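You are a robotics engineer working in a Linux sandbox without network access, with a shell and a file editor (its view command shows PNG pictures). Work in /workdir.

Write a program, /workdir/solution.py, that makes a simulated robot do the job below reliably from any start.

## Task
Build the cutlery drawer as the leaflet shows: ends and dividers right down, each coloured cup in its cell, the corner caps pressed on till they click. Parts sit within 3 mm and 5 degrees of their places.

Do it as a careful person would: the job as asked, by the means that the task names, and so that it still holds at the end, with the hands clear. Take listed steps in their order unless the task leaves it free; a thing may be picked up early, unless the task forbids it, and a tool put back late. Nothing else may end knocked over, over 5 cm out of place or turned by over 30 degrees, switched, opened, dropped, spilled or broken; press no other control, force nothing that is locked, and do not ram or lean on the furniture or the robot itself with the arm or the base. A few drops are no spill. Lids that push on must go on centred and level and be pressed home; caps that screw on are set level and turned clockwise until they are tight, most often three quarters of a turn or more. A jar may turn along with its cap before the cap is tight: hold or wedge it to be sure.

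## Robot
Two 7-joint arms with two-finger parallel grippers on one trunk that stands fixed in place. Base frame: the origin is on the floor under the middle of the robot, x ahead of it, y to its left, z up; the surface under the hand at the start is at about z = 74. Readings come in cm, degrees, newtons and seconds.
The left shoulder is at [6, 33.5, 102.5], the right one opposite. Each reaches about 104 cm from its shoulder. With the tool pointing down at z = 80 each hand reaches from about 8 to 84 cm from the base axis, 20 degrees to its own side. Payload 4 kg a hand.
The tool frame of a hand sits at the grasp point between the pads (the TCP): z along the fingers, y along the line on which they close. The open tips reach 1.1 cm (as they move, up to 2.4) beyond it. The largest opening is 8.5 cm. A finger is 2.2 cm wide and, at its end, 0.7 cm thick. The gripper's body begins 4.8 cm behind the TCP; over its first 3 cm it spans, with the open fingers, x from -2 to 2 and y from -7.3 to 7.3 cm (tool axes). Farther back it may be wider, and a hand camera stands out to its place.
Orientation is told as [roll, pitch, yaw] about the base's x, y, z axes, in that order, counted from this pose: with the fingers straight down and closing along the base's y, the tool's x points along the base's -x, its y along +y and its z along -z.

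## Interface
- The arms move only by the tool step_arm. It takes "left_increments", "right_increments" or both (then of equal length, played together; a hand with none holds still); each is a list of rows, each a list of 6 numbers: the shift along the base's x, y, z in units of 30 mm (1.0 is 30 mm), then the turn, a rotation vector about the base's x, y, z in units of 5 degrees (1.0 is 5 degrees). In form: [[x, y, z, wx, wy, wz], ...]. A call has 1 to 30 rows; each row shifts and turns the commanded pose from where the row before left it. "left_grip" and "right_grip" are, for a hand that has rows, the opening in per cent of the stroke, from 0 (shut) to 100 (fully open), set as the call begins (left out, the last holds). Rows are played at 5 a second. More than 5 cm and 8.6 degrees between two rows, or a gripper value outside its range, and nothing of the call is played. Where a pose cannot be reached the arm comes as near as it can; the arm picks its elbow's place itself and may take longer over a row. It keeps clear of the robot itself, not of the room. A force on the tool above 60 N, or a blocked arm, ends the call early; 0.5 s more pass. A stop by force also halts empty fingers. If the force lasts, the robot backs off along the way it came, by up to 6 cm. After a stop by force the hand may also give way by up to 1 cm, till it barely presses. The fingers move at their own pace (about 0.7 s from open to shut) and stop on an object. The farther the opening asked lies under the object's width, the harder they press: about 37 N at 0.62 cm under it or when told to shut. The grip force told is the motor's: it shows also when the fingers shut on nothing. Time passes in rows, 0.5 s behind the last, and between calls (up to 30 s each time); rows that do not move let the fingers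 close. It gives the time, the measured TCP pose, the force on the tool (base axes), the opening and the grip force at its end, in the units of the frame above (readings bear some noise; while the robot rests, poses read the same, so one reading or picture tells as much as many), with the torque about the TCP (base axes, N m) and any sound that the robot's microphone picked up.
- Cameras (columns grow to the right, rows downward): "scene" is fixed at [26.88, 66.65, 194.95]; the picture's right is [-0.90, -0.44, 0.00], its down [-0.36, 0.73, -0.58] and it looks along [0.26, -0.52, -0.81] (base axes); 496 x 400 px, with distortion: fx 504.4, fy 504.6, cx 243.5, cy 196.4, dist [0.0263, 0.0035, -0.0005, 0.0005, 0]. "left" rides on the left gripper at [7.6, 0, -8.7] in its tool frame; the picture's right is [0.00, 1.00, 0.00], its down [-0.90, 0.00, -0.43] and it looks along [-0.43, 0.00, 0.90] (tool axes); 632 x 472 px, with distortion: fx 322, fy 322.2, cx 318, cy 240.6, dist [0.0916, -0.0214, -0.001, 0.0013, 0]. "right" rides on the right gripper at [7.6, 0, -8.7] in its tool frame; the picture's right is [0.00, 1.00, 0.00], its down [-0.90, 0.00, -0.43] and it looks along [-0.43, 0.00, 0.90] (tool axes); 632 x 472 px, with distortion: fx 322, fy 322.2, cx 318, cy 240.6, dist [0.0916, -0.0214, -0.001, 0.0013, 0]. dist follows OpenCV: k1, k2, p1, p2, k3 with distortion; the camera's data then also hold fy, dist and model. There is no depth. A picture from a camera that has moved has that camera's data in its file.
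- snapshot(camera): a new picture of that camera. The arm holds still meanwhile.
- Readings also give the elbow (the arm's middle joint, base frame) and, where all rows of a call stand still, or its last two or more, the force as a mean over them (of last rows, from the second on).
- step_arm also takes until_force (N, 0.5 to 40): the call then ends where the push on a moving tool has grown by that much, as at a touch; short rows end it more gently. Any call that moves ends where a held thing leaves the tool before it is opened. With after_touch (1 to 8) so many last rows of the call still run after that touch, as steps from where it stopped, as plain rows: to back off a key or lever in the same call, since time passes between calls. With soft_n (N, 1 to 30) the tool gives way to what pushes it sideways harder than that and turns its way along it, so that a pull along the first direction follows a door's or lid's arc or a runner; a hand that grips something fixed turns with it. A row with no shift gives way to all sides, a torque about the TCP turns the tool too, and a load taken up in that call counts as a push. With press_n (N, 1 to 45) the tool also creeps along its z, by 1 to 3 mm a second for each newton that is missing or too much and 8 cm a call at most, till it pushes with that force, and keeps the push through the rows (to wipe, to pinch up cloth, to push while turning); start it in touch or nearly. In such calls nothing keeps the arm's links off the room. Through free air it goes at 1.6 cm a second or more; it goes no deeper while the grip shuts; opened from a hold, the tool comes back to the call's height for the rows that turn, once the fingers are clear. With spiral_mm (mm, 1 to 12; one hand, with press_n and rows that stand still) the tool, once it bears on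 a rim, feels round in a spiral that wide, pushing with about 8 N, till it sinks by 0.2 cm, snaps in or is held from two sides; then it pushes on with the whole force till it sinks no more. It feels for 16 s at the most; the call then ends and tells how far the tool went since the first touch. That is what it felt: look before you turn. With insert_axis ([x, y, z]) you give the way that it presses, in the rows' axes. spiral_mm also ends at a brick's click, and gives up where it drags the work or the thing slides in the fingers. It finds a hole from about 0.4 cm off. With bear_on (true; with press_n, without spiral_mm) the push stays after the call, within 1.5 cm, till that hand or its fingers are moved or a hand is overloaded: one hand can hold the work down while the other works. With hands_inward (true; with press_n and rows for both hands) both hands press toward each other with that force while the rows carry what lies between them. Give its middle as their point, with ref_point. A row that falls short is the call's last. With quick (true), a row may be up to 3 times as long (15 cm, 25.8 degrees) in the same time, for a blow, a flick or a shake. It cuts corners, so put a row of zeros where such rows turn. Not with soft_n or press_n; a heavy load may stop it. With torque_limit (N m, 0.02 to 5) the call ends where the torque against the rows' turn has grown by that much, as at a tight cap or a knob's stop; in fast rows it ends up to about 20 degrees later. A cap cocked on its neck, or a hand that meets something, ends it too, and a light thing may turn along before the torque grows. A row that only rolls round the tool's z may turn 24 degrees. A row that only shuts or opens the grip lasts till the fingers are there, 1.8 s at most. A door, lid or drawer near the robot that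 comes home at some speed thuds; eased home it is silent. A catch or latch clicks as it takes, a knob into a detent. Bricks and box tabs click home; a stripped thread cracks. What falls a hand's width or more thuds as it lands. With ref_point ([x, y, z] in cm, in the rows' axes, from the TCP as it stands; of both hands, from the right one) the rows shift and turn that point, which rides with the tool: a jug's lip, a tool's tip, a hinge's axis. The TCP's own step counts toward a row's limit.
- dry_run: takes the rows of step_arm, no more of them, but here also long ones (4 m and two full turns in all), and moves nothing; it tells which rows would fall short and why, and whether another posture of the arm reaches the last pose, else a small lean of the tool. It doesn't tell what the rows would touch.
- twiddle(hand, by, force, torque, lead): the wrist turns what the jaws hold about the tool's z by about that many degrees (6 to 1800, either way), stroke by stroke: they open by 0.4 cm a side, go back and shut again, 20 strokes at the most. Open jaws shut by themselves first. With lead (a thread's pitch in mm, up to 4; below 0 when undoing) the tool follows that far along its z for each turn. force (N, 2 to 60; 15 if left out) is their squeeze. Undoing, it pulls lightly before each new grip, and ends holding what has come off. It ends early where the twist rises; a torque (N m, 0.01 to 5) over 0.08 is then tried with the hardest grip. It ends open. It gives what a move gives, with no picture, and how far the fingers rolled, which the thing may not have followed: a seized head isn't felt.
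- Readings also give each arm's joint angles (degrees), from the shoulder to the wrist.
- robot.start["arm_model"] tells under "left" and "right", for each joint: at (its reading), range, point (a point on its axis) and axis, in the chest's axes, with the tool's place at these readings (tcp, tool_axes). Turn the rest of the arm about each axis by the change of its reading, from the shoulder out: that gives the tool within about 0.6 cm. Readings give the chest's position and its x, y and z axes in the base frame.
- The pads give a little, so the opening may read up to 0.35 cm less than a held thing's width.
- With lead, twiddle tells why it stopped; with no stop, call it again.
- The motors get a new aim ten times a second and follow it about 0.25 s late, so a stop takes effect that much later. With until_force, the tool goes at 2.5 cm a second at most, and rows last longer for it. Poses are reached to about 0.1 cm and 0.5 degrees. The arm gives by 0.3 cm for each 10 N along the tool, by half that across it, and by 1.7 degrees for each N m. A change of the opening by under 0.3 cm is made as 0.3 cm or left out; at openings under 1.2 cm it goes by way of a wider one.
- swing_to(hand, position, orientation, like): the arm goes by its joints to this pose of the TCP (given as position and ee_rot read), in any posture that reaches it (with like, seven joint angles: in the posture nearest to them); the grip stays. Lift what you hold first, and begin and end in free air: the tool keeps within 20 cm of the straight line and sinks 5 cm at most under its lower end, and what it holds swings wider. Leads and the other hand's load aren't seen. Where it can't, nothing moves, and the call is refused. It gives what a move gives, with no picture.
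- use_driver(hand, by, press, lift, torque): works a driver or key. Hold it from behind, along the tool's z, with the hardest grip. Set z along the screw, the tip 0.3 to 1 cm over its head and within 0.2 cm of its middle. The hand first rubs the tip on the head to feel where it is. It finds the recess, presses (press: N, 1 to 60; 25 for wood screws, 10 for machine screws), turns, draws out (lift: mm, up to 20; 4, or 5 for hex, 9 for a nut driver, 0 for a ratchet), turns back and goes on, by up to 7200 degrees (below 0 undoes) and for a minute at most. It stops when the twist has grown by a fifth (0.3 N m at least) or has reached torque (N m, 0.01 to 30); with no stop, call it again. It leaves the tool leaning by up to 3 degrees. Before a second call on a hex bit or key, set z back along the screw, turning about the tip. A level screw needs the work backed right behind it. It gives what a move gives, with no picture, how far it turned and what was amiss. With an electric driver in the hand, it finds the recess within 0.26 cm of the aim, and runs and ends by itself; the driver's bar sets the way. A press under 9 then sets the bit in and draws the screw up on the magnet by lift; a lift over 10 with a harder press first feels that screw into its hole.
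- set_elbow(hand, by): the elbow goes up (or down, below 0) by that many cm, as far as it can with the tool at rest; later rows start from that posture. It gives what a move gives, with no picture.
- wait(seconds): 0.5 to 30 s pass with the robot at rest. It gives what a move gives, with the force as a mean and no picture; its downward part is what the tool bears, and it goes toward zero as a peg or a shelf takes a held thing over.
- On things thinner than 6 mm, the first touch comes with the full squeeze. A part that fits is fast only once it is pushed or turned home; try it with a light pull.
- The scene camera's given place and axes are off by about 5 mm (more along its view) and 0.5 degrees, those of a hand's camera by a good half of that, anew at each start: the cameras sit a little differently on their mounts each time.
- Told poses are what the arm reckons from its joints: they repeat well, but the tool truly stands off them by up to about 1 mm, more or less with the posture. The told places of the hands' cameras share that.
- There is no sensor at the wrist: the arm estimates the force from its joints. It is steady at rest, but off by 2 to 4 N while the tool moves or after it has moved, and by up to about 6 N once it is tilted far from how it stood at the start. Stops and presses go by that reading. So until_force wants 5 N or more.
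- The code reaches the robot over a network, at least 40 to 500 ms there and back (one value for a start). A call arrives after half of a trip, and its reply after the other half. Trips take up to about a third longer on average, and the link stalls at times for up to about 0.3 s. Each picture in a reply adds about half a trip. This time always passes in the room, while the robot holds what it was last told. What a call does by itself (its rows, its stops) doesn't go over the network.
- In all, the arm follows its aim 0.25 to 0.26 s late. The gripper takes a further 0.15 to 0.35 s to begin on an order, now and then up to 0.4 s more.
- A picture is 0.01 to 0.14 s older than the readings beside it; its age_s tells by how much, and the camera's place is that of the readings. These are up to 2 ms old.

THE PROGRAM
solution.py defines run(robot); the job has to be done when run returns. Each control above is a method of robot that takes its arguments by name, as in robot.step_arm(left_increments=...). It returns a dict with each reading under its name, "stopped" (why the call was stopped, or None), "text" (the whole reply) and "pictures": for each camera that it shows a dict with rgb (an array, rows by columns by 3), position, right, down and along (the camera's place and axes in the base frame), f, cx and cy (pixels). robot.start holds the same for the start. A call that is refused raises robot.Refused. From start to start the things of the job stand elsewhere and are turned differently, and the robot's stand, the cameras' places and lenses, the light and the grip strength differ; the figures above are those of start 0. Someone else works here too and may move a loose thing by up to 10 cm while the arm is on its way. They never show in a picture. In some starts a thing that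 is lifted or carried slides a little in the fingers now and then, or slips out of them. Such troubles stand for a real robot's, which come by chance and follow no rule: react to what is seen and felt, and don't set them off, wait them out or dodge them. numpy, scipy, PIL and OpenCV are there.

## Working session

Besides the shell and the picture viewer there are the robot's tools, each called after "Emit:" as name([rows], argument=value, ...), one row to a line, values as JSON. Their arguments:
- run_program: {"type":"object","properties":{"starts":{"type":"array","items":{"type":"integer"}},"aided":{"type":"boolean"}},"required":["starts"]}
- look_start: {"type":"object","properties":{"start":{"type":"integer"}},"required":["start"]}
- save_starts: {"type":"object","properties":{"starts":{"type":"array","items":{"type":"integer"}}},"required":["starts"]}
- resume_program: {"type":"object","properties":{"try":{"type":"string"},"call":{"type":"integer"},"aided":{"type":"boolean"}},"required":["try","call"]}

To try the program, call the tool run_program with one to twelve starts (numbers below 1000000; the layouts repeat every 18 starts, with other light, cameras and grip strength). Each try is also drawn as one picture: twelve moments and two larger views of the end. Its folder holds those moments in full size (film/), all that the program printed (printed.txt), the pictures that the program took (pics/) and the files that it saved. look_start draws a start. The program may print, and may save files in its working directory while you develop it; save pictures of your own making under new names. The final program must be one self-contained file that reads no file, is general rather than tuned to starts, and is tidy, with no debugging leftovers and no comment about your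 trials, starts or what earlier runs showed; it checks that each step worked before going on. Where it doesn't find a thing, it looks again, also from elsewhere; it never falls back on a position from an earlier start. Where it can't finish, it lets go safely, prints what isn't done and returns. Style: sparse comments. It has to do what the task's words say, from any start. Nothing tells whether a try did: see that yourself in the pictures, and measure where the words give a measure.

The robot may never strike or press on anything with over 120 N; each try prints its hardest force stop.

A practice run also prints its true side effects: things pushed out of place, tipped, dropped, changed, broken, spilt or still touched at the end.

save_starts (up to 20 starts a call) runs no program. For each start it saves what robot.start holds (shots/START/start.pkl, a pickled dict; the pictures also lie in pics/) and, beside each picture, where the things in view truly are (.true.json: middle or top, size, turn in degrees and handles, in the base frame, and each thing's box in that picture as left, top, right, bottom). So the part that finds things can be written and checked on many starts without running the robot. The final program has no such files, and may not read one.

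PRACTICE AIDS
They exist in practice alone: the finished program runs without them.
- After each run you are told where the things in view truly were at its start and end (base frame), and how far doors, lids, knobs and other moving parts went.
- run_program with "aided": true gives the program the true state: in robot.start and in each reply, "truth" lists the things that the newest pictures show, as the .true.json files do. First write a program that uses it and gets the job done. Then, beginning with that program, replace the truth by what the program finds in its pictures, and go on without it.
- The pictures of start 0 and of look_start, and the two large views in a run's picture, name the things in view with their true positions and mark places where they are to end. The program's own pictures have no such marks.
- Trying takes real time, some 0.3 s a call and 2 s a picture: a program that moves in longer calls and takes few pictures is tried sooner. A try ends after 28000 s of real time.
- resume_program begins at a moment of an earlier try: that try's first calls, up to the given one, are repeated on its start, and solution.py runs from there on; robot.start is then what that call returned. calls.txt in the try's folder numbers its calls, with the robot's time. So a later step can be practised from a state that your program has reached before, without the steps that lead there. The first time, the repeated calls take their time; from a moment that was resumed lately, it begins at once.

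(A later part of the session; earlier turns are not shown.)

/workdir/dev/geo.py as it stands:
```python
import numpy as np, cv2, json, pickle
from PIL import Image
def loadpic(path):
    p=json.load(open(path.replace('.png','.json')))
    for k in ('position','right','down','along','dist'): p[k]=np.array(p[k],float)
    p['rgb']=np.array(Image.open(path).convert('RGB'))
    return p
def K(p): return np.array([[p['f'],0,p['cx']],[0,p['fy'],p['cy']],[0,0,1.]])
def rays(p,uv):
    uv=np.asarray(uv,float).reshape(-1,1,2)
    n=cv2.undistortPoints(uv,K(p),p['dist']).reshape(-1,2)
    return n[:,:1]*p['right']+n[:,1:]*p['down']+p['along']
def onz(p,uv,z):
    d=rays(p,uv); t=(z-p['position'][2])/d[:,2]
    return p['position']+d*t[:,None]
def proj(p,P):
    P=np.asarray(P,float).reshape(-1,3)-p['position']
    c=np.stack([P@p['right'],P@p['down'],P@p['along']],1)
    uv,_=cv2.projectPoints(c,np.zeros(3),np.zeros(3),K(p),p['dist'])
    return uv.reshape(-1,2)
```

```bash
cd /workdir; cat $(ls -d runs/* | tail -1)/printed.txt
```

```text
move right [ 60 -25  95] -> [ 59.98 -25.03  95.12] [0.0, -0.1, 0.1] F [-0.3, -1.9, -0.2] w 8.52 J [-21.0, 52.0, -66.5, 71.7, 46.7, 83.9, 139.9] stop None t 2.4 []
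zero [59.97, -25.04, 94.98] [0.0, -0.1, 0.1] [0.0, -1.8, 0.3] [0.18, 0.21, -0.13] [-21.0, 52.0, -66.5, 71.8, 46.7, 83.8, 139.9] 3.9
zero [59.97, -25.04, 94.98] [0.0, -0.1, 0.1] [0.0, -1.8, 0.3] [0.18, 0.21, -0.13] [-21.0, 52.0, -66.5, 71.8, 46.7, 83.8, 139.9] 4.8
zero [59.97, -25.03, 94.98] [0.0, -0.1, 0.1] [0.0, -1.8, 0.3] [0.17, 0.21, -0.13] [-21.0, 52.0, -66.5, 71.8, 46.7, 83.8, 139.9] 5.6
x+.03 [59.97, -25.03, 94.98] [0.0, -0.1, 0.1] [0.0, -1.8, 0.4] [0.17, 0.21, -0.13] [-21.0, 52.0, -66.5, 71.8, 46.7, 83.8, 139.9] 6.4
x+.03 [60.06, -25.0, 95.02] [0.0, -0.1, 0.1] [-0.5, -1.7, 0.4] [0.14, 0.13, -0.14] [-20.8, 52.1, -66.4, 71.5, 46.7, 83.9, 140.0] 7.2
x+.03 [60.03, -25.03, 95.04] [0.0, -0.1, 0.1] [-0.5, -1.8, 0.7] [0.16, 0.13, -0.13] [-20.9, 52.1, -66.5, 71.6, 46.7, 83.9, 139.9] 8.1
x+.03 [60.03, -25.02, 95.04] [0.0, -0.1, 0.1] [-0.6, -1.8, 0.7] [0.15, 0.13, -0.13] [-20.9, 52.1, -66.5, 71.6, 46.7, 83.9, 139.9] 8.9
x+.03 [60.15, -24.98, 95.04] [0.0, -0.1, 0.1] [-0.7, -1.8, 0.6] [0.13, 0.06, -0.16] [-20.7, 52.2, -66.4, 71.3, 46.7, 84.0, 140.0] 9.7
x+.03 [60.16, -25.09, 95.02] [0.0, -0.1, 0.1] [-0.4, -2.3, 0.2] [0.26, 0.11, -0.13] [-20.8, 52.2, -66.4, 71.3, 46.8, 84.0, 140.1] 10.5
x+.03 [60.16, -25.08, 95.02] [0.0, -0.1, 0.1] [-0.4, -2.3, 0.1] [0.26, 0.1, -0.13] [-20.8, 52.2, -66.4, 71.3, 46.8, 84.0, 140.1] 11.4
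x+.03 [60.29, -25.04, 95.03] [0.0, -0.1, 0.1] [-0.2, -2.0, 0.1] [0.2, 0.08, -0.14] [-20.7, 52.3, -66.3, 71.0, 46.8, 84.1, 140.2] 12.2
x-.03 [60.28, -25.04, 95.02] [0.0, -0.1, 0.1] [-0.2, -2.0, 0.2] [0.2, 0.07, -0.14] [-20.7, 52.3, -66.3, 71.1, 46.8, 84.1, 140.2] 13.0
x-.03 [60.15, -25.07, 95.02] [0.0, -0.1, 0.1] [0.1, -1.9, -0.3] [0.28, 0.09, -0.14] [-20.8, 52.2, -66.4, 71.3, 46.7, 84.0, 140.1] 13.9
x-.03 [60.16, -25.07, 95.02] [0.0, -0.1, 0.1] [0.0, -1.9, -0.3] [0.27, 0.08, -0.14] [-20.8, 52.2, -66.4, 71.3, 46.7, 84.0, 140.1] 14.7
x-.03 [60.15, -25.07, 95.01] [0.0, -0.1, 0.1] [0.0, -1.9, -0.3] [0.28, 0.08, -0.14] [-20.8, 52.2, -66.4, 71.3, 46.7, 84.0, 140.1] 15.5
x-.03 [60.03, -25.01, 95.01] [0.0, -0.1, 0.1] [0.7, -1.7, -0.3] [0.28, 0.21, -0.16] [-20.9, 52.0, -66.4, 71.6, 46.7, 83.9, 139.9] 16.3
x-.03 [60.03, -25.01, 95.01] [0.0, -0.1, 0.1] [0.6, -1.7, -0.4] [0.28, 0.2, -0.16] [-20.9, 52.1, -66.4, 71.6, 46.7, 83.9, 139.9] 17.1
y+.03 [60.03, -25.01, 95.0] [0.0, -0.1, 0.1] [0.7, -1.7, -0.4] [0.28, 0.21, -0.16] [-20.9, 52.1, -66.4, 71.6, 46.7, 83.9, 139.9] 18.0
y+.03 [60.03, -25.01, 95.01] [0.0, -0.1, 0.1] [0.7, -1.7, -0.4] [0.28, 0.21, -0.16] [-20.9, 52.1, -66.4, 71.6, 46.7, 83.9, 139.9] 18.8
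y+.03 [60.03, -25.01, 95.01] [0.0, -0.1, 0.1] [0.7, -1.7, -0.4] [0.28, 0.21, -0.16] [-20.9, 52.1, -66.4, 71.6, 46.7, 83.9, 139.9] 19.6
y+.03 [59.98, -24.91, 95.01] [0.0, -0.1, 0.1] [0.8, -1.9, -0.2] [0.33, 0.2, -0.14] [-20.8, 52.0, -66.4, 71.7, 46.7, 83.8, 139.8] 20.5
y+.03 [60.07, -24.87, 95.02] [0.0, -0.1, 0.1] [0.4, -1.5, -0.1] [0.22, 0.16, -0.17] [-20.6, 52.1, -66.4, 71.4, 46.7, 83.9, 139.9] 21.3
y+.03 [60.07, -24.88, 95.02] [0.0, -0.1, 0.1] [0.4, -1.5, -0.1] [0.21, 0.15, -0.17] [-20.7, 52.1, -66.4, 71.4, 46.7, 83.9, 139.9] 22.1
yaw+.1 [60.07, -24.88, 95.02] [0.0, -0.1, 0.1] [0.4, -1.5, -0.2] [0.23, 0.15, -0.17] [-20.7, 52.1, -66.4, 71.4, 46.7, 83.9, 139.9] 22.9
yaw+.1 [60.07, -24.88, 95.02] [0.0, -0.1, 0.1] [0.4, -1.5, -0.1] [0.24, 0.15, -0.17] [-20.7, 52.1, -66.4, 71.4, 46.7, 83.9, 139.9] 23.8
yaw+.1 [60.07, -24.88, 95.02] [0.0, -0.1, 0.1] [0.4, -1.5, -0.1] [0.23, 0.15, -0.17] [-20.7, 52.1, -66.4, 71.4, 46.7, 83.9, 139.9] 24.6
yaw+.1 [60.07, -24.88, 95.02] [0.0, -0.1, 0.1] [0.4, -1.5, -0.1] [0.23, 0.14, -0.16] [-20.7, 52.1, -66.4, 71.4, 46.7, 83.9, 139.9] 25.4
yaw+.1 [60.07, -24.88, 95.03] [0.0, -0.1, 0.6] [0.3, -1.4, -0.6] [0.2, 0.14, -0.16] [-20.7, 52.1, -66.5, 71.4, 46.8, 84.0, 140.4] 26.2
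yaw+.1 [60.07, -24.88, 95.01] [0.0, -0.1, 0.6] [0.3, -1.4, -0.6] [0.2, 0.14, -0.15] [-20.7, 52.2, -66.4, 71.4, 46.7, 84.0, 140.4] 27.0
yaw-.1 [60.07, -24.88, 95.02] [0.0, -0.1, 0.6] [0.3, -1.4, -0.6] [0.2, 0.13, -0.16] [-20.7, 52.1, -66.4, 71.4, 46.7, 84.0, 140.4] 27.9
yaw-.1 [60.07, -24.88, 95.02] [0.0, -0.1, 0.6] [0.2, -1.4, -0.6] [0.2, 0.12, -0.15] [-20.7, 52.1, -66.4, 71.4, 46.7, 84.0, 140.4] 28.7
yaw-.1 [60.07, -24.88, 95.0] [0.0, -0.1, 0.0] [0.7, -1.8, -0.5] [0.28, 0.21, -0.16] [-20.7, 52.1, -66.3, 71.4, 46.7, 83.9, 139.9] 29.5
yaw-.1 [60.07, -24.88, 95.03] [0.0, -0.1, 0.1] [0.6, -1.8, -0.4] [0.29, 0.21, -0.16] [-20.7, 52.1, -66.3, 71.4, 46.7, 83.9, 139.9] 30.3
yaw-.1 [60.07, -24.88, 95.02] [0.0, -0.1, 0.1] [0.7, -1.8, -0.4] [0.29, 0.21, -0.16] [-20.7, 52.1, -66.3, 71.4, 46.7, 83.9, 139.9] 31.2
yaw-.1 [60.07, -24.88, 95.02] [0.0, -0.1, 0.1] [0.6, -1.8, -0.5] [0.28, 0.2, -0.16] [-20.7, 52.1, -66.3, 71.4, 46.7, 83.9, 139.9] 32.0
z-.3 [60.09, -24.86, 94.66] [0.0, -0.1, 0.1] [0.4, -1.3, -0.6] [0.18, 0.17, -0.02] [-20.7, 52.3, -66.2, 71.8, 46.8, 83.5, 139.8] 32.8
z-.3 [60.1, -24.87, 94.46] [0.0, -0.1, 0.1] [0.7, -0.8, 0.3] [0.11, 0.23, 0.03] [-20.7, 52.4, -66.1, 72.0, 46.9, 83.2, 139.7] 33.6
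z-.3 [60.09, -24.88, 94.16] [0.0, -0.1, 0.1] [0.5, -0.9, 0.2] [0.12, 0.27, 0.08] [-20.7, 52.6, -66.0, 72.3, 47.0, 82.8, 139.5] 34.5
z-.3 [60.09, -24.88, 93.85] [0.0, -0.1, 0.1] [0.3, -1.4, 0.0] [0.24, 0.24, 0.04] [-20.8, 52.7, -65.9, 72.6, 47.1, 82.4, 139.4] 35.3
z-.3 [60.09, -24.87, 93.52] [0.0, -0.1, 0.1] [-0.1, -2.3, -0.2] [0.37, 0.22, 0.1] [-20.8, 52.9, -65.7, 72.9, 47.3, 82.1, 139.2] 36.1
z+3 [60.09, -24.86, 96.56] [0.1, -0.1, 0.1] [-0.4, -2.1, -2.0] [0.22, 0.12, -0.18] [-20.6, 51.6, -67.6, 69.7, 46.6, 86.1, 140.3] 37.1
z-3 [60.06, -24.88, 93.46] [0.0, -0.1, 0.1] [0.4, -1.6, -1.2] [0.24, 0.23, 0.04] [-20.9, 53.2, -66.3, 73.1, 47.8, 82.3, 138.9] 38.2
z+3 [60.04, -24.87, 96.52] [0.0, -0.2, 0.1] [0.0, -1.5, -0.5] [0.27, 0.18, -0.08] [-20.5, 51.3, -67.0, 70.0, 46.1, 85.8, 140.5] 39.2
z-3 [60.04, -24.89, 93.52] [0.0, -0.1, 0.1] [-0.2, -1.1, -0.4] [0.06, 0.11, 0.2] [-20.8, 52.9, -65.8, 73.0, 47.3, 82.1, 139.2] 40.2
z+3 [60.01, -24.83, 96.59] [0.1, -0.2, 0.1] [-0.5, -2.8, -1.0] [0.4, 0.14, -0.32] [-20.7, 51.5, -67.8, 70.0, 46.7, 86.1, 140.1] 41.3
z-3 [60.06, -24.89, 93.53] [0.0, -0.1, 0.1] [0.5, -2.1, -0.1] [0.4, 0.17, -0.03] [-21.0, 53.3, -66.5, 73.0, 47.9, 82.4, 138.8] 42.3
z+3 [60.04, -24.84, 96.54] [0.0, -0.2, 0.1] [-0.4, -3.1, -1.7] [0.46, 0.12, -0.19] [-20.6, 51.3, -67.2, 70.0, 46.3, 85.8, 140.4] 43.3
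z-3 [60.07, -24.89, 93.51] [0.0, -0.1, 0.1] [-0.5, -0.7, -0.7] [0.03, 0.16, 0.05] [-20.8, 53.1, -66.0, 73.0, 47.5, 82.1, 139.1] 44.3
x+9 [69.04, -24.87, 93.47] [0.0, 0.0, 0.1] [-1.7, -0.8, -0.4] [0.21, -0.11, -0.04] [-10.8, 61.6, -62.7, 46.8, 51.4, 91.8, 150.5] 45.7
x-9 [59.97, -24.91, 93.49] [-0.1, -0.3, 0.1] [-0.3, -0.8, -1.8] [0.17, 0.11, -0.14] [-21.2, 53.2, -66.7, 73.5, 48.2, 82.2, 138.5] 46.9
zero [60.03, -24.91, 93.47] [0.0, 0.0, 0.1] [0.0, -0.5, -1.1] [0.11, 0.15, -0.17] [-21.0, 53.4, -66.7, 73.1, 48.1, 82.5, 138.7] 47.8
x+9 [69.07, -24.84, 93.44] [0.1, 0.2, 0.1] [-1.0, -1.1, -0.5] [0.11, 0.07, -0.14] [-10.6, 61.5, -61.8, 46.5, 50.6, 91.7, 150.9] 49.0
x-9 [60.01, -24.89, 93.54] [-0.1, -0.4, 0.1] [-0.3, -2.2, -1.0] [0.37, 0.19, 0.03] [-21.1, 52.9, -66.3, 73.4, 47.8, 82.0, 138.7] 50.2
zero [60.03, -24.84, 93.54] [0.0, -0.1, 0.1] [-0.2, -1.9, -1.6] [0.31, 0.13, -0.01] [-20.9, 53.1, -66.3, 73.0, 47.7, 82.3, 138.9] 51.0
x+9 [69.02, -24.86, 93.53] [0.0, -0.1, 0.1] [-1.4, -2.7, -1.8] [0.43, -0.08, -0.11] [-10.7, 61.1, -61.4, 47.0, 50.3, 91.2, 150.8] 53.0
x-9 [60.12, -24.82, 93.5] [0.0, -0.1, 0.1] [0.0, -1.4, -1.3] [0.19, 0.22, -0.05] [-20.8, 53.1, -66.0, 72.9, 47.6, 82.2, 139.0] 55.0
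zero [60.01, -24.85, 93.5] [0.0, -0.1, 0.1] [0.5, -1.5, -1.5] [0.24, 0.32, -0.08] [-20.9, 53.0, -66.1, 73.2, 47.5, 82.1, 139.0] 56.6
clock: 59.2
left_position: [45.43, 7.15, 104.63]
left_ee_rot: [0.0, 0.0, 0.0]
left_contact_force: [0.1, 0.5, -1.3]
left_mean force: [0.14, 0.55, -1.32]
left_moment: [-0.13, 0.01, 0.08]
left_width: 8.52
left_grip_force: 0.1
left_joint angles: [20.9, 24.1, -19.1, 77.3, 7.8, 79.9, 140.2]
left_elbow: [22.09, 27.5, 141.0]
right_position: [60.02, -24.85, 93.51]
right_ee_rot: [0.0, -0.1, 0.1]
right_contact_force: [0.5, -1.5, -1.5]
right_mean force: [0.5, -1.57, -1.5]
right_moment: [0.24, 0.32, -0.07]
right_width: 8.52
right_grip_force: 0.0
right_joint angles: [-20.9, 53.0, -66.1, 73.1, 47.5, 82.1, 139.0]
right_elbow: [36.69, -45.7, 128.29]
chest position: [-0.0, 0.0, 102.48]
chest axes: [[1.0, 0.0, 0.0], [0.0, 1.0, 0.0], [0.0, 0.0, 1.0]]
right hand would fall short: row 1 (row 1: joint 4 at its end (1 is at the shoulder); short by 14.3 cm and 0.0 degrees; no clear posture reaches the last pose from here)
```

```bash
cd /workdir/dev; cat > t2.py <<'EOF'
from geo import *
from scipy.spatial.transform import Rotation as Rot
R0=np.diag([-1.,1.,-1.])
M=[]
for i in range(18):
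    s=pickle.load(open(f'../shots/{i}/start.pkl','rb'))
    for h in ('left','right'):
        p=s['pictures'][h]; m=s['arm_model'][h]
        R=np.array(m['tool_axes']).T
        C=np.stack([p['right'],p['down'],p['along']],1)
        M.append(np.r_[R.T@(p['position']-np.array(s[h+'_position'])),Rot.from_matrix(R.T@C).as_euler('xyz',degrees=True),p['f'],p['fy'],p['cx'],p['cy'],p['dist'][:2]])
np.set_printoptions(precision=3,suppress=True,linewidth=160)
M=np.array(M); print(M[:6]); print(M.mean(0)); print(M.std(0))
ims=[]
for f in ('../runs/004_start8/pics/024_right.png','../runs/004_start8/pics/051_left.png'):
    ims.append(np.array(Image.open(f).rotate(180).crop((0,0,300,200)).resize((900,600),Image.BICUBIC)))
a=np.hstack(ims); a=(255*(a/255.)**0.6).astype(np.uint8)
Image.fromarray(a).save('../pics/z.png')
EOF
python3 t2.py
```

```text
[[  7.712  -0.007  -8.618 -25.511   0.035  89.998 322.    322.2   318.    240.6     0.092  -0.021]
 [  7.632  -0.041  -8.597 -25.519   0.019  89.982 322.    322.2   318.    240.6     0.092  -0.021]
 [  7.619   0.017  -8.621 -25.449   0.039  89.968 322.    322.2   318.    240.6     0.092  -0.021]
 [  7.68    0.02   -8.619 -25.461   0.04   89.968 322.    322.2   318.    240.6     0.092  -0.021]
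 [  7.583  -0.016  -8.618 -25.552   0.06   89.96  322.    322.2   318.    240.6     0.092  -0.021]
 [  7.612   0.063  -8.597 -25.548   0.077  89.954 322.    322.2   318.    240.6     0.092  -0.021]]
[  7.626  -0.001  -8.617 -25.499   0.024  89.979 322.    322.2   318.    240.6     0.092  -0.021]
[0.035 0.028 0.019 0.047 0.046 0.053 0.    0.    0.    0.    0.    0.   ]
```

View /workdir/pics/z.png

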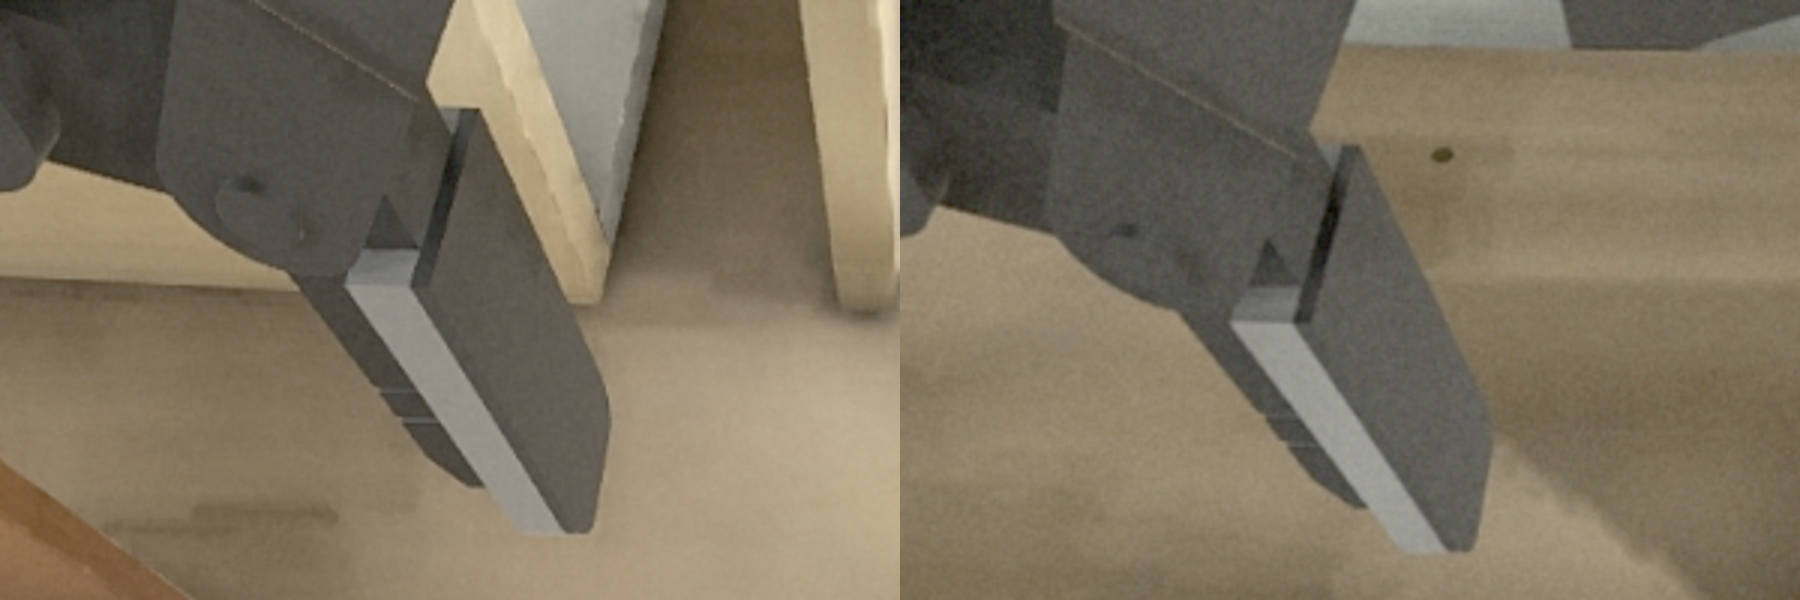

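```bash
mkdir -p /workdir/dev/src && cd /workdir/dev && cat > src/a_base.py <<'EOF'
"""Builds the cutlery drawer: finds the parts with the hand cameras, fits their edges and sets them in."""
import itertools

import cv2
import numpy as np
from scipy.spatial.transform import Rotation

X, Y, Z = np.eye(3)
DOWN = np.diag([-1.0, 1.0, -1.0])
HANDS = ("left", "right")
TABLE = 74.0


def rot(vec):
    return cv2.Rodrigues(np.radians(np.asarray(vec, float)))[0]


def rotvec(R):
    return Rotation.from_matrix(R).as_rotvec(degrees=True)


def pose(p=(0, 0, 0), R=None):
    T = np.eye(4)
    T[:3, 3] = p
    if R is not None:
        T[:3, :3] = R
    return T


def shift(x=0.0, y=0.0, z=0.0):
    return pose((x, y, z))


def turn(x=0.0, y=0.0, z=0.0):
    return pose(R=rot((x, y, z)))


def standing(x, y, yaw, z=TABLE):
    return pose((x, y, z), rot(Z * yaw))


def inv(T):
    return pose(-T[:3, :3].T @ T[:3, 3], T[:3, :3].T)


def apply(T, P):
    return np.asarray(P, float) @ T[:3, :3].T + T[:3, 3]


def moved(T, step):
    """T shifted by step[:3] and turned about its own origin by step[3:], in the outer axes."""
    return pose(T[:3, 3] + step[:3], rot(step[3:]) @ T[:3, :3])


def gap(A, B):
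    """The step that takes A to B."""
    return np.r_[B[:3, 3] - A[:3, 3], rotvec(B[:3, :3] @ A[:3, :3].T)]


def yaw_of(T):
    return np.degrees(np.arctan2(T[1, 0], T[0, 0]))


def tilt_of(T):
    return np.degrees(np.arccos(np.clip(T[2, 2], -1, 1)))


def norm(v):
    return float(np.linalg.norm(v))


def wrap(angle, period=360.0):
    return (angle + period / 2) % period - period / 2


def other(hand):
    return "left" if hand == "right" else "right"


EOF
cat > fit0.py <<'EOF'
# development fitter: also solves for the shapes' dimensions
exec(open('src/a_base.py').read())
from geo import loadpic
from PIL import Image
MOUNT=pose((7.626,0,-8.617),rot(Z*90)@rot(X*-25.5))
class Shape:
    def __init__(s,adds,cuts=(),step=0.4,only=None):
        adds=[np.array(b,float).reshape(3,2) for b in adds]; cuts=[np.array(b,float).reshape(3,2) for b in cuts]
        g=[np.unique(np.round([b[a] for b in adds+cuts],4)) for a in range(3)]
        occ=np.zeros([len(k)+1 for k in g],int)
        for val,bs in ((1,adds),(0,cuts)):
            for j,b in enumerate(bs):
                occ[tuple(slice(np.searchsorted(g[a],b[a,0]-1e-3)+1,np.searchsorted(g[a],b[a,1]-1e-3)+1) for a in range(3))]=val
        s.g=g; pts=[];dirs=[];idx=[];conv=[];nn=[]
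        for a in range(3):
            b,c=(a+1)%3,(a+2)%3
            o=occ.transpose(a,b,c)
            for j in range(len(g[b])):
                for k in range(len(g[c])):
                    q=o[:,j:j+2,k:k+2].reshape(-1,4); code=np.where(q.sum(1)%2==1,q@[1,2,4,8],0)
                    i=0
                    for cd,run in itertools.groupby(code):
                        n=len(list(run))
                        if cd:
                            lo,hi=g[a][i-1],g[a][i+n-1]; m=max(1,int((hi-lo)/step))
                            qq=q[i].reshape(2,2); cv=qq.sum()==1
                            w=np.argwhere(qq==(1 if cv else 0))[0]; sg=(1-2*w)*(1 if cv else -1)
                            for t in (np.arange(m)+.5)/m:
                                p=np.zeros(3); p[a]=lo+t*(hi-lo); p[b]=g[b][j]; p[c]=g[c][k]
                                ii=[-1]*3; ii[b]=j; ii[c]=k
                                pts.append(p);dirs.append(np.eye(3)[a]);idx.append(ii);conv.append(cv);nn.append([np.eye(3)[b]*sg[0],np.eye(3)[c]*sg[1]])
                        i+=n
        s.pts,s.dirs,s.idx,s.conv,s.nn=map(np.array,(pts,dirs,idx,conv,nn))
        if only:
            k=only(s); s.pts,s.dirs,s.idx,s.conv,s.nn=[v[k] for v in (s.pts,s.dirs,s.idx,s.conv,s.nn)]
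        bx=[]
        left=occ.copy()
        for i,j,k in np.argwhere(occ):
            if not left[i,j,k]: continue
            hi=[i+1,j+1,k+1]
            for a in (0,2,1):
                while True:
                    t=list(hi); t[a]+=1
                    if occ[i:t[0],j:t[1],k:t[2]].all(): hi=t
                    else: break
            left[i:hi[0],j:hi[1],k:hi[2]]=0
            bx.append([[g[0][i-1],g[1][j-1],g[2][k-1]],[g[0][hi[0]-1],g[1][hi[1]-1],g[2][hi[2]-1]]])
        s.boxes=np.array(bx)
def hidden(P,eye,shape,T,pad=-0.02):
    Ti=inv(T); p=apply(Ti,P); e=apply(Ti,eye); d=e-p; d[np.abs(d)<1e-9]=1e-9
    a=(shape.boxes[None,:,0]-pad-p[:,None])/d[:,None]; b=(shape.boxes[None,:,1]+pad-p[:,None])/d[:,None]
    lo=np.minimum(a,b).max(2); hi=np.maximum(a,b).min(2)
    return ((hi>np.maximum(lo,0))&(lo<1)).any(1)
class View:
    def __init__(s,p,hand):
        s.p=p; s.hand=hand; s.img=p['rgb'].astype(np.float32)
        R=Rotation.from_matrix(np.stack([p['right'],p['down'],p['along']],1)).as_matrix()
        s.told=pose(p['position'],R); s.tool=s.told@inv(MOUNT); s.off=np.zeros(6); s.fs=0.
    def pix(s,c):
        p=s.p; z=np.maximum(c[:,2],0.5); x=c[:,0]/z; y=c[:,1]/z; r=np.minimum(x*x+y*y,2.0); k1,k2,p1,p2,_=p['dist']
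        m=1+k1*r+k2*r*r
        return np.stack([p['f']*(1+s.fs)*(x*m+2*p1*x*y+p2*(r+2*x*x))+p['cx'],p['fy']*(1+s.fs)*(y*m+p1*(r+2*y*y)+2*p2*x*y)+p['cy']],1)
def measure(v,u,n,R):
    t=np.stack([-n[:,1],n[:,0]],1); ss=np.arange(-R-1.5,R+1.51,0.5)
    prof=0
    for k in (-1.2,0,1.2):
        q=(u[:,None]+n[:,None]*ss[None,:,None]+t[:,None]*k).astype(np.float32)
        prof=prof+cv2.remap(v.img,q[...,0],q[...,1],cv2.INTER_CUBIC,borderMode=cv2.BORDER_REPLICATE)/3
    d=(prof[:,4:]+prof[:,3:-1]-prof[:,1:-3]-prof[:,:-4])/2; g=np.linalg.norm(d,axis=2); s2=ss[2:-2]
    pk=(g[:,1:-1]>=g[:,:-2])&(g[:,1:-1]>g[:,2:])
    sc=np.where(pk,g[:,1:-1]*np.exp(-0.5*(s2[1:-1]/(R*0.7))**2),0); i=sc.argmax(1)+1; r=np.arange(len(u))
    a,b,c=g[r,i-1],g[r,i],g[r,i+1]
    off=s2[i]+0.25*(a-c)/np.minimum(a-2*b+c,-1e-6)
    return off,np.where(sc.max(1)>0,b,0),np.sign(d[r,i].sum(1))
def PM(*b):
    x0,x1,y0,y1,z0,z1=b; return [b,(x0,x1,-y1,-y0,z0,z1)]
def MX(*b):
    x0,x1,y0,y1,z0,z1=b; return [b,(-x1,-x0,y0,y1,z0,z1)]
def handshape(w=8.5):
    return Shape(PM(-2.0,2.0,w/2-0.15,12,-12,-2.4)+PM(-1.35,1.35,w/2-0.2,w/2+1.7,-2.5,1.3)+[(-4.2,4.2,-5,5,-12,-5.2)])
def bundle(views,objs,mounts,radii,freedim=(),pic_sd=(0.04,0.05),verbose=True,freef=False,fixed=()):
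    HS=handshape()
    names=list(objs); io={n:6*i for i,n in enumerate(names)}; k=6*len(names)
    im={h:k+8*i for i,h in enumerate(mounts)}; k+=8*len(mounts)
    iv=[k+6*i for i in range(len(views))]; k+=6*len(views)
    idm={}
    shapes=[]
    for n in freedim:
        sh=objs[n]['shape']
        if id(sh) not in idm:
            idm[id(sh)]=[]; shapes.append((n,sh))
            if not hasattr(sh,'dg'): sh.dg=[np.zeros(len(g)) for g in sh.g]
            for a in range(3): idm[id(sh)].append(k); k+=len(sh.g[a])
    for R in radii:
        H=np.zeros((k,k)); b=np.zeros(k); allr=[]
        for vi,v in enumerate(views):
            m=mounts[v.hand]; tool=moved(v.tool,v.off); C=tool@moved(MOUNT,m[:6]); v.fs=m[6]; v.C=C; v.dbg=[]
            for n,o in objs.items():
                sh=o['shape']; T=tool@o['T'] if o.get('tool') else o['T']
                if o.get('tool') and o['tool']!=v.hand: continue
                pl=sh.pts.copy()
                if hasattr(sh,'dg'):
                    for a in range(3): pl[:,a]+=np.where(sh.idx[:,a]>=0,sh.dg[a][sh.idx[:,a]],0)
                P=apply(T,pl); c=apply(inv(C),P); u=v.pix(c)
                ok=(c[:,2]>3)&(u[:,0]>6)&(u[:,0]<625)&(u[:,1]>6)&(u[:,1]<465)&(np.linalg.norm(c,axis=1)<o.get('far',45))
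                e=C[:3,3]-P; e/=np.linalg.norm(e,axis=1)[:,None]
                cs=np.einsum('nij,nj->ni',sh.nn@T[:3,:3].T,e)
                ok&=(np.abs(cs).min(1)>0.12)
                if not o.get('crease',True): ok&=(cs.min(1)<0)
                ii=np.flatnonzero(ok)
                P0=apply(T,sh.pts)
                for n2,o2 in objs.items():
                    if len(ii) and not o2.get('tool') and not o.get('tool'): ii=ii[~hidden(P0[ii],C[:3,3],o2['shape'],o2['T'],-0.02 if n2==n else 0.12)]
                if len(ii): ii=ii[~hidden(P0[ii],C[:3,3],*((sh,T) if o.get('tool') else (HS,tool)))]
                if len(ii)<3: continue
                c=c[ii];u=u[ii];P=P[ii]; Rc=C[:3,:3]
                tg=v.pix(c+0.01*sh.dirs[ii]@T[:3,:3].T@Rc)-u; tg/=np.linalg.norm(tg,axis=1)[:,None]; nr=np.stack([-tg[:,1],tg[:,0]],1)
                G=np.stack([((v.pix(c+0.001*np.eye(3)[a])-u)*nr).sum(1)/0.001 for a in range(3)],1)@Rc.T
                r,g,sg=measure(v,u,nr,R); r=r+m[7]*sg
                sil=cs[ii].min(1)<0
                w=np.clip((g-8)/25,0,1)*np.where(sil,1,0.3)*np.where(sh.conv[ii],1,0.3)/(1+(r/(0.25*R))**2)**2/0.5**2*o.get('w',1)
                J=np.zeros((len(ii),k)); rad=np.pi/180
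                Rt=tool[:3,:3]
                Jo=np.c_[G,np.cross(P-T[:3,3],G)*rad]
                J[:,io[n]:io[n]+6]=np.c_[Jo[:,:3]@Rt,Jo[:,3:]@Rt] if o.get('tool') else Jo
                J[:,im[v.hand]:im[v.hand]+6]=-np.c_[G@Rt,np.cross(P-C[:3,3],G)@Rt*rad]
                J[:,im[v.hand]+6]=((u-[v.p['cx'],v.p['cy']])*nr).sum(1); J[:,im[v.hand]+7]=-sg
                if not o.get('tool'): J[:,iv[vi]:iv[vi]+6]=-np.c_[G,np.cross(P-tool[:3,3],G)*rad]
                if id(sh) in idm:
                    Gl=G@T[:3,:3]
                    for a in range(3):
                        q=np.flatnonzero(sh.idx[ii,a]>=0); J[q,idm[id(sh)][a]+sh.idx[ii[q],a]]=Gl[q,a]
                H+=J.T@(J*w[:,None]); b+=J.T@(w*r); allr.append(r[g>15]); v.dbg.append((n,u,nr,r,g,w))
        def prior(i,val,sd):
            sd=np.broadcast_to(sd,np.shape(val)); j=i+np.arange(len(val)); H[j,j]+=1/sd**2; b[j]-=val/sd**2
        for n,o in objs.items():
            if n in fixed: prior(io[n],np.zeros(6),1e-4)
            else: prior(io[n],gap(o['T0'],o['T']),np.array(o.get('sd',[1,1,.002,.005,.005,3])))
        for h,m in mounts.items(): prior(im[h],m,np.array([.3]*3+[.3]*3+[0.01 if freef else 1e-6,0.3]))
        for vi,v in enumerate(views): prior(iv[vi],v.off,np.repeat(pic_sd,3))
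        for n,sh in shapes:
            for a in range(3): prior(idm[id(sh)][a],sh.dg[a],0.05)
        dx=np.linalg.solve(H,b)
        for n,o in objs.items(): o['T']=moved(o['T'],dx[io[n]:io[n]+6])
        for h in mounts: mounts[h]=mounts[h]+dx[im[h]:im[h]+8]
        for vi,v in enumerate(views): v.off=v.off+dx[iv[vi]:iv[vi]+6]
        for n,sh in shapes:
            for a in range(3): sh.dg[a]+=dx[idm[id(sh)][a]:idm[id(sh)][a]+len(sh.g[a])]
        r=np.concatenate(allr)
        if verbose: print('R',R,'n',len(r),'mad %.3f'%np.median(np.abs(r)))
    cov=np.sqrt(np.diag(np.linalg.inv(H)))
    for n,sh in shapes:
        print(n)
        for a in range(3): print('  ','xyz'[a],' '.join('%.3f%s'%(g+d,'' if s<0.02 else '?') for g,d,s in zip(sh.g[a],sh.dg[a],cov[idm[id(sh)][a]:])))
def draw(v,scale=2):
    im=cv2.resize(v.p['rgb'],None,fx=scale,fy=scale,interpolation=cv2.INTER_CUBIC)
    for n,u,nr,r,g,w in v.dbg:
        for a,rr,gg in zip(u,r,g):
            col=(0,0,255) if gg<12 else (0,255,0) if abs(rr)<0.6 else (255,0,0)
            cv2.circle(im,tuple(np.round(((a+.5)*scale-.5)*8).astype(int)),8,col,-1,cv2.LINE_AA,3)
    return im[::-1,::-1]
EOF
cat > t3.py <<'EOF'
exec(open('fit0.py').read())
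import glob,pickle
np.set_printoptions(precision=3,suppress=True,linewidth=160)
def grooves(xs): return sum([PM(x-w/2,x+w/2,9.3,9.7,0.6,9) for x,w in xs],[])
shell=Shape(PM(-20,20,9.3,10.8,0,7.5)+[(-20,20,-9.3,9.3,0,0.6)],grooves([(5.5,.72),(11.9,.72),(18.6,1.32),(-18.6,1.32)]))
back=Shape([(-.6,.6,-9.65,9.65,0,6.7)],PM(.2,.6,2.89,3.61,0,9))
front=Shape([(2.3,3.5,-9.65,9.65,0.6,7.3),(1.3,2.3,-8,8,0.6,6.5),(-.3,1.3,-12.3,12.3,0,9.2)],PM(3.1,3.5,2.89,3.61,0,9))
cross=Shape([(-9.65,9.65,-.3,.3,0,5.5)],MX(2.89,3.61,-.3,.3,2.75,5.5))
long=Shape([(-18.35,18.35,-.3,.3,0,5.5)],[(5.14,5.86,-.3,.3,0,2.75),(11.54,12.26,-.3,.3,0,2.75)])
def stand(L): return Shape([(-L,L,-3.6,3.6,0,.5)]+MX(L-2,L,-3.6,3.6,0,2),PM(-L,L,1.9,2.6,.5,2))
cup=Shape([(-2.8,2.8,-2.8,2.8,0,6.6)],[(-2.5,2.5,-2.5,2.5,.3,6.6)])
pad=Shape(PM(-1.1,1.1,4.25,5.0,-2.65,1.1),only=lambda s:(s.dirs[:,2]==1)&(np.abs(s.pts[:,2]+1)<1.3)&~((s.pts[:,0]<0)&(np.abs(s.pts[:,1])>4.5))&~((s.pts[:,0]>0)&(np.abs(s.pts[:,1])<4.5)))
def O(sh,x,y,yaw,z=74,**k): return dict(shape=sh,T=standing(x,y,yaw,z),T0=standing(x,y,yaw,z),**k)
free=[1,1,.1,.2,.2,3]
objs=dict(shell=O(shell,57.1,-8,-92),back=O(back,54.9,-33.3,-92),front=O(front,56.1,21.2,-104),c1=O(cross,58.4,-38.4,-8,74.5,sd=[1,1,.05,1,.05,3]),c2=O(cross,57.8,-42.9,-8,74.5,sd=[1,1,.05,1,.05,3]),
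 l1=O(long,33.3,-5.5,-92,74.5,sd=[1,1,.05,.05,1,3]),l2=O(long,37.8,-5.7,-92,74.5,sd=[1,1,.05,.05,1,3]),ls=O(stand(16.2),35.6,-5.6,-92),ss=O(stand(8.2),58.1,-40.7,-8),
 u1=O(cup,50.1,44.7,117),u2=O(cup,61.6,33.1,-82),u3=O(cup,40.6,33.9,-116))
fs=[f for f in sorted(glob.glob('../runs/004_start8/pics/*.png')) if 'scene' not in f and '000_' not in f]
views=[View(loadpic(f),'left' if 'left' in f else 'right') for f in fs]
mounts={h:np.zeros(8) for h in HANDS}
bundle(views,objs,mounts,[10,10,8,6,5,4],fixed=list(objs),pic_sd=(0.003,0.005))
bundle(views,objs,mounts,[4,4,3,3,2.5,2.5,2,2,2],freedim=list(objs),pic_sd=(0.01,0.02),freef=True)
print(mounts)
for n,o in objs.items(): print(n,gap(o['T0'],o['T']))
print(np.array([v.off for v in views]).std(0))
Image.fromarray(np.vstack([np.hstack([draw(views[i],1.5) for i in r]) for r in ((0,4),(14,19),(22,21))])).save('../pics/z.png')
EOF
time python3 t3.py
```

```text
R 10 n 12465 mad 2.910
R 10 n 12354 mad 1.828
R 8 n 12140 mad 1.246
R 6 n 11914 mad 0.976
R 5 n 11750 mad 0.869
R 4 n 11540 mad 0.812
R 4 n 11566 mad 0.811
R 4 n 11670 mad 0.374
R 3 n 11500 mad 0.246
R 3 n 11516 mad 0.219
R 2.5 n 11394 mad 0.206
R 2.5 n 11399 mad 0.202
R 2 n 11266 mad 0.195
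R 2 n 11249 mad 0.195
R 2 n 11250 mad 0.194
shell
   x -19.996 -19.284? -17.944? 5.142 5.853 11.543 12.268 17.950 19.272 19.995
   y -10.792? -9.722? -9.330? 9.334? 9.716? 10.794?
   z 0.021 0.768 7.470 9.000?
back
   x -0.575? 0.190? 0.585?
   y -9.624? -3.572? -2.829? 2.830? 3.571? 9.624?
   z 0.038 6.619 9.000?
front
   x -0.220? 1.306? 2.356? 3.050? 3.407?
   y -12.261 -9.578? -8.000? -3.590 -2.802 2.801 3.567? 7.997? 9.589? 12.277
   z 0.019 0.239? 6.521? 7.265 9.000? 9.153
c1
   x -9.641? -3.557? -2.844? 2.843? 3.554? 9.645?
   y -0.275? 0.275?
   z 0.040? 2.693? 5.480?
l1
   x -18.356? 5.139? 5.866? 11.545? 12.261? 18.346?
   y -0.280? 0.280?
   z 0.029? 2.783? 5.454?
ls
   x -16.148? -14.196? 14.121? 16.224?
   y -3.586? -2.600? -1.900? 1.900? 2.600? 3.586?
   z 0.021 0.436 1.989?
ss
   x -8.168? -6.056? 6.137? 8.087?
   y -3.543? -2.600? -1.900? 1.900? 2.600? 3.542?
   z 0.072? 0.451? 1.952?
u1
   x -2.813? -2.492? 2.548? 2.757?
   y -2.600? -2.589? 2.509? 2.680?
   z 0.046? 0.300? 6.655
{'left': array([-0.079, -0.149, -0.305, -0.128, -0.025,  0.476,  0.002,  0.19 ]), 'right': array([-0.049,  0.092,  0.178, -0.328, -0.395,  0.225, -0.   ,  0.106])}
shell [-0.012  0.039  0.     0.001 -0.001  0.019]
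back [ 0.006 -0.051 -0.    -0.001 -0.    -0.25 ]
front [-0.027 -0.083 -0.001 -0.    -0.    -0.311]
c1 [ 0.023 -0.048 -0.016 -0.062  0.007  0.461]
c2 [ 0.033 -0.004 -0.021  0.01  -0.01   0.405]
l1 [ 0.04   0.032  0.015 -0.012 -0.299 -0.43 ]
l2 [ 0.035  0.038  0.001 -0.039 -0.247 -0.448]
ls [-0.022  0.1   -0.     0.001  0.    -0.418]
ss [ 0.009 -0.043 -0.     0.     0.     0.422]
u1 [ 0.072  0.028  0.     0.    -0.     3.23 ]
u2 [-0.023 -0.045 -0.    -0.    -0.     0.119]
u3 [ 0.065 -0.047  0.     0.    -0.     0.059]
[0.01  0.01  0.008 0.012 0.008 0.01 ]
real	0m11.826s
user	0m19.855s
sys	0m0.287s
```

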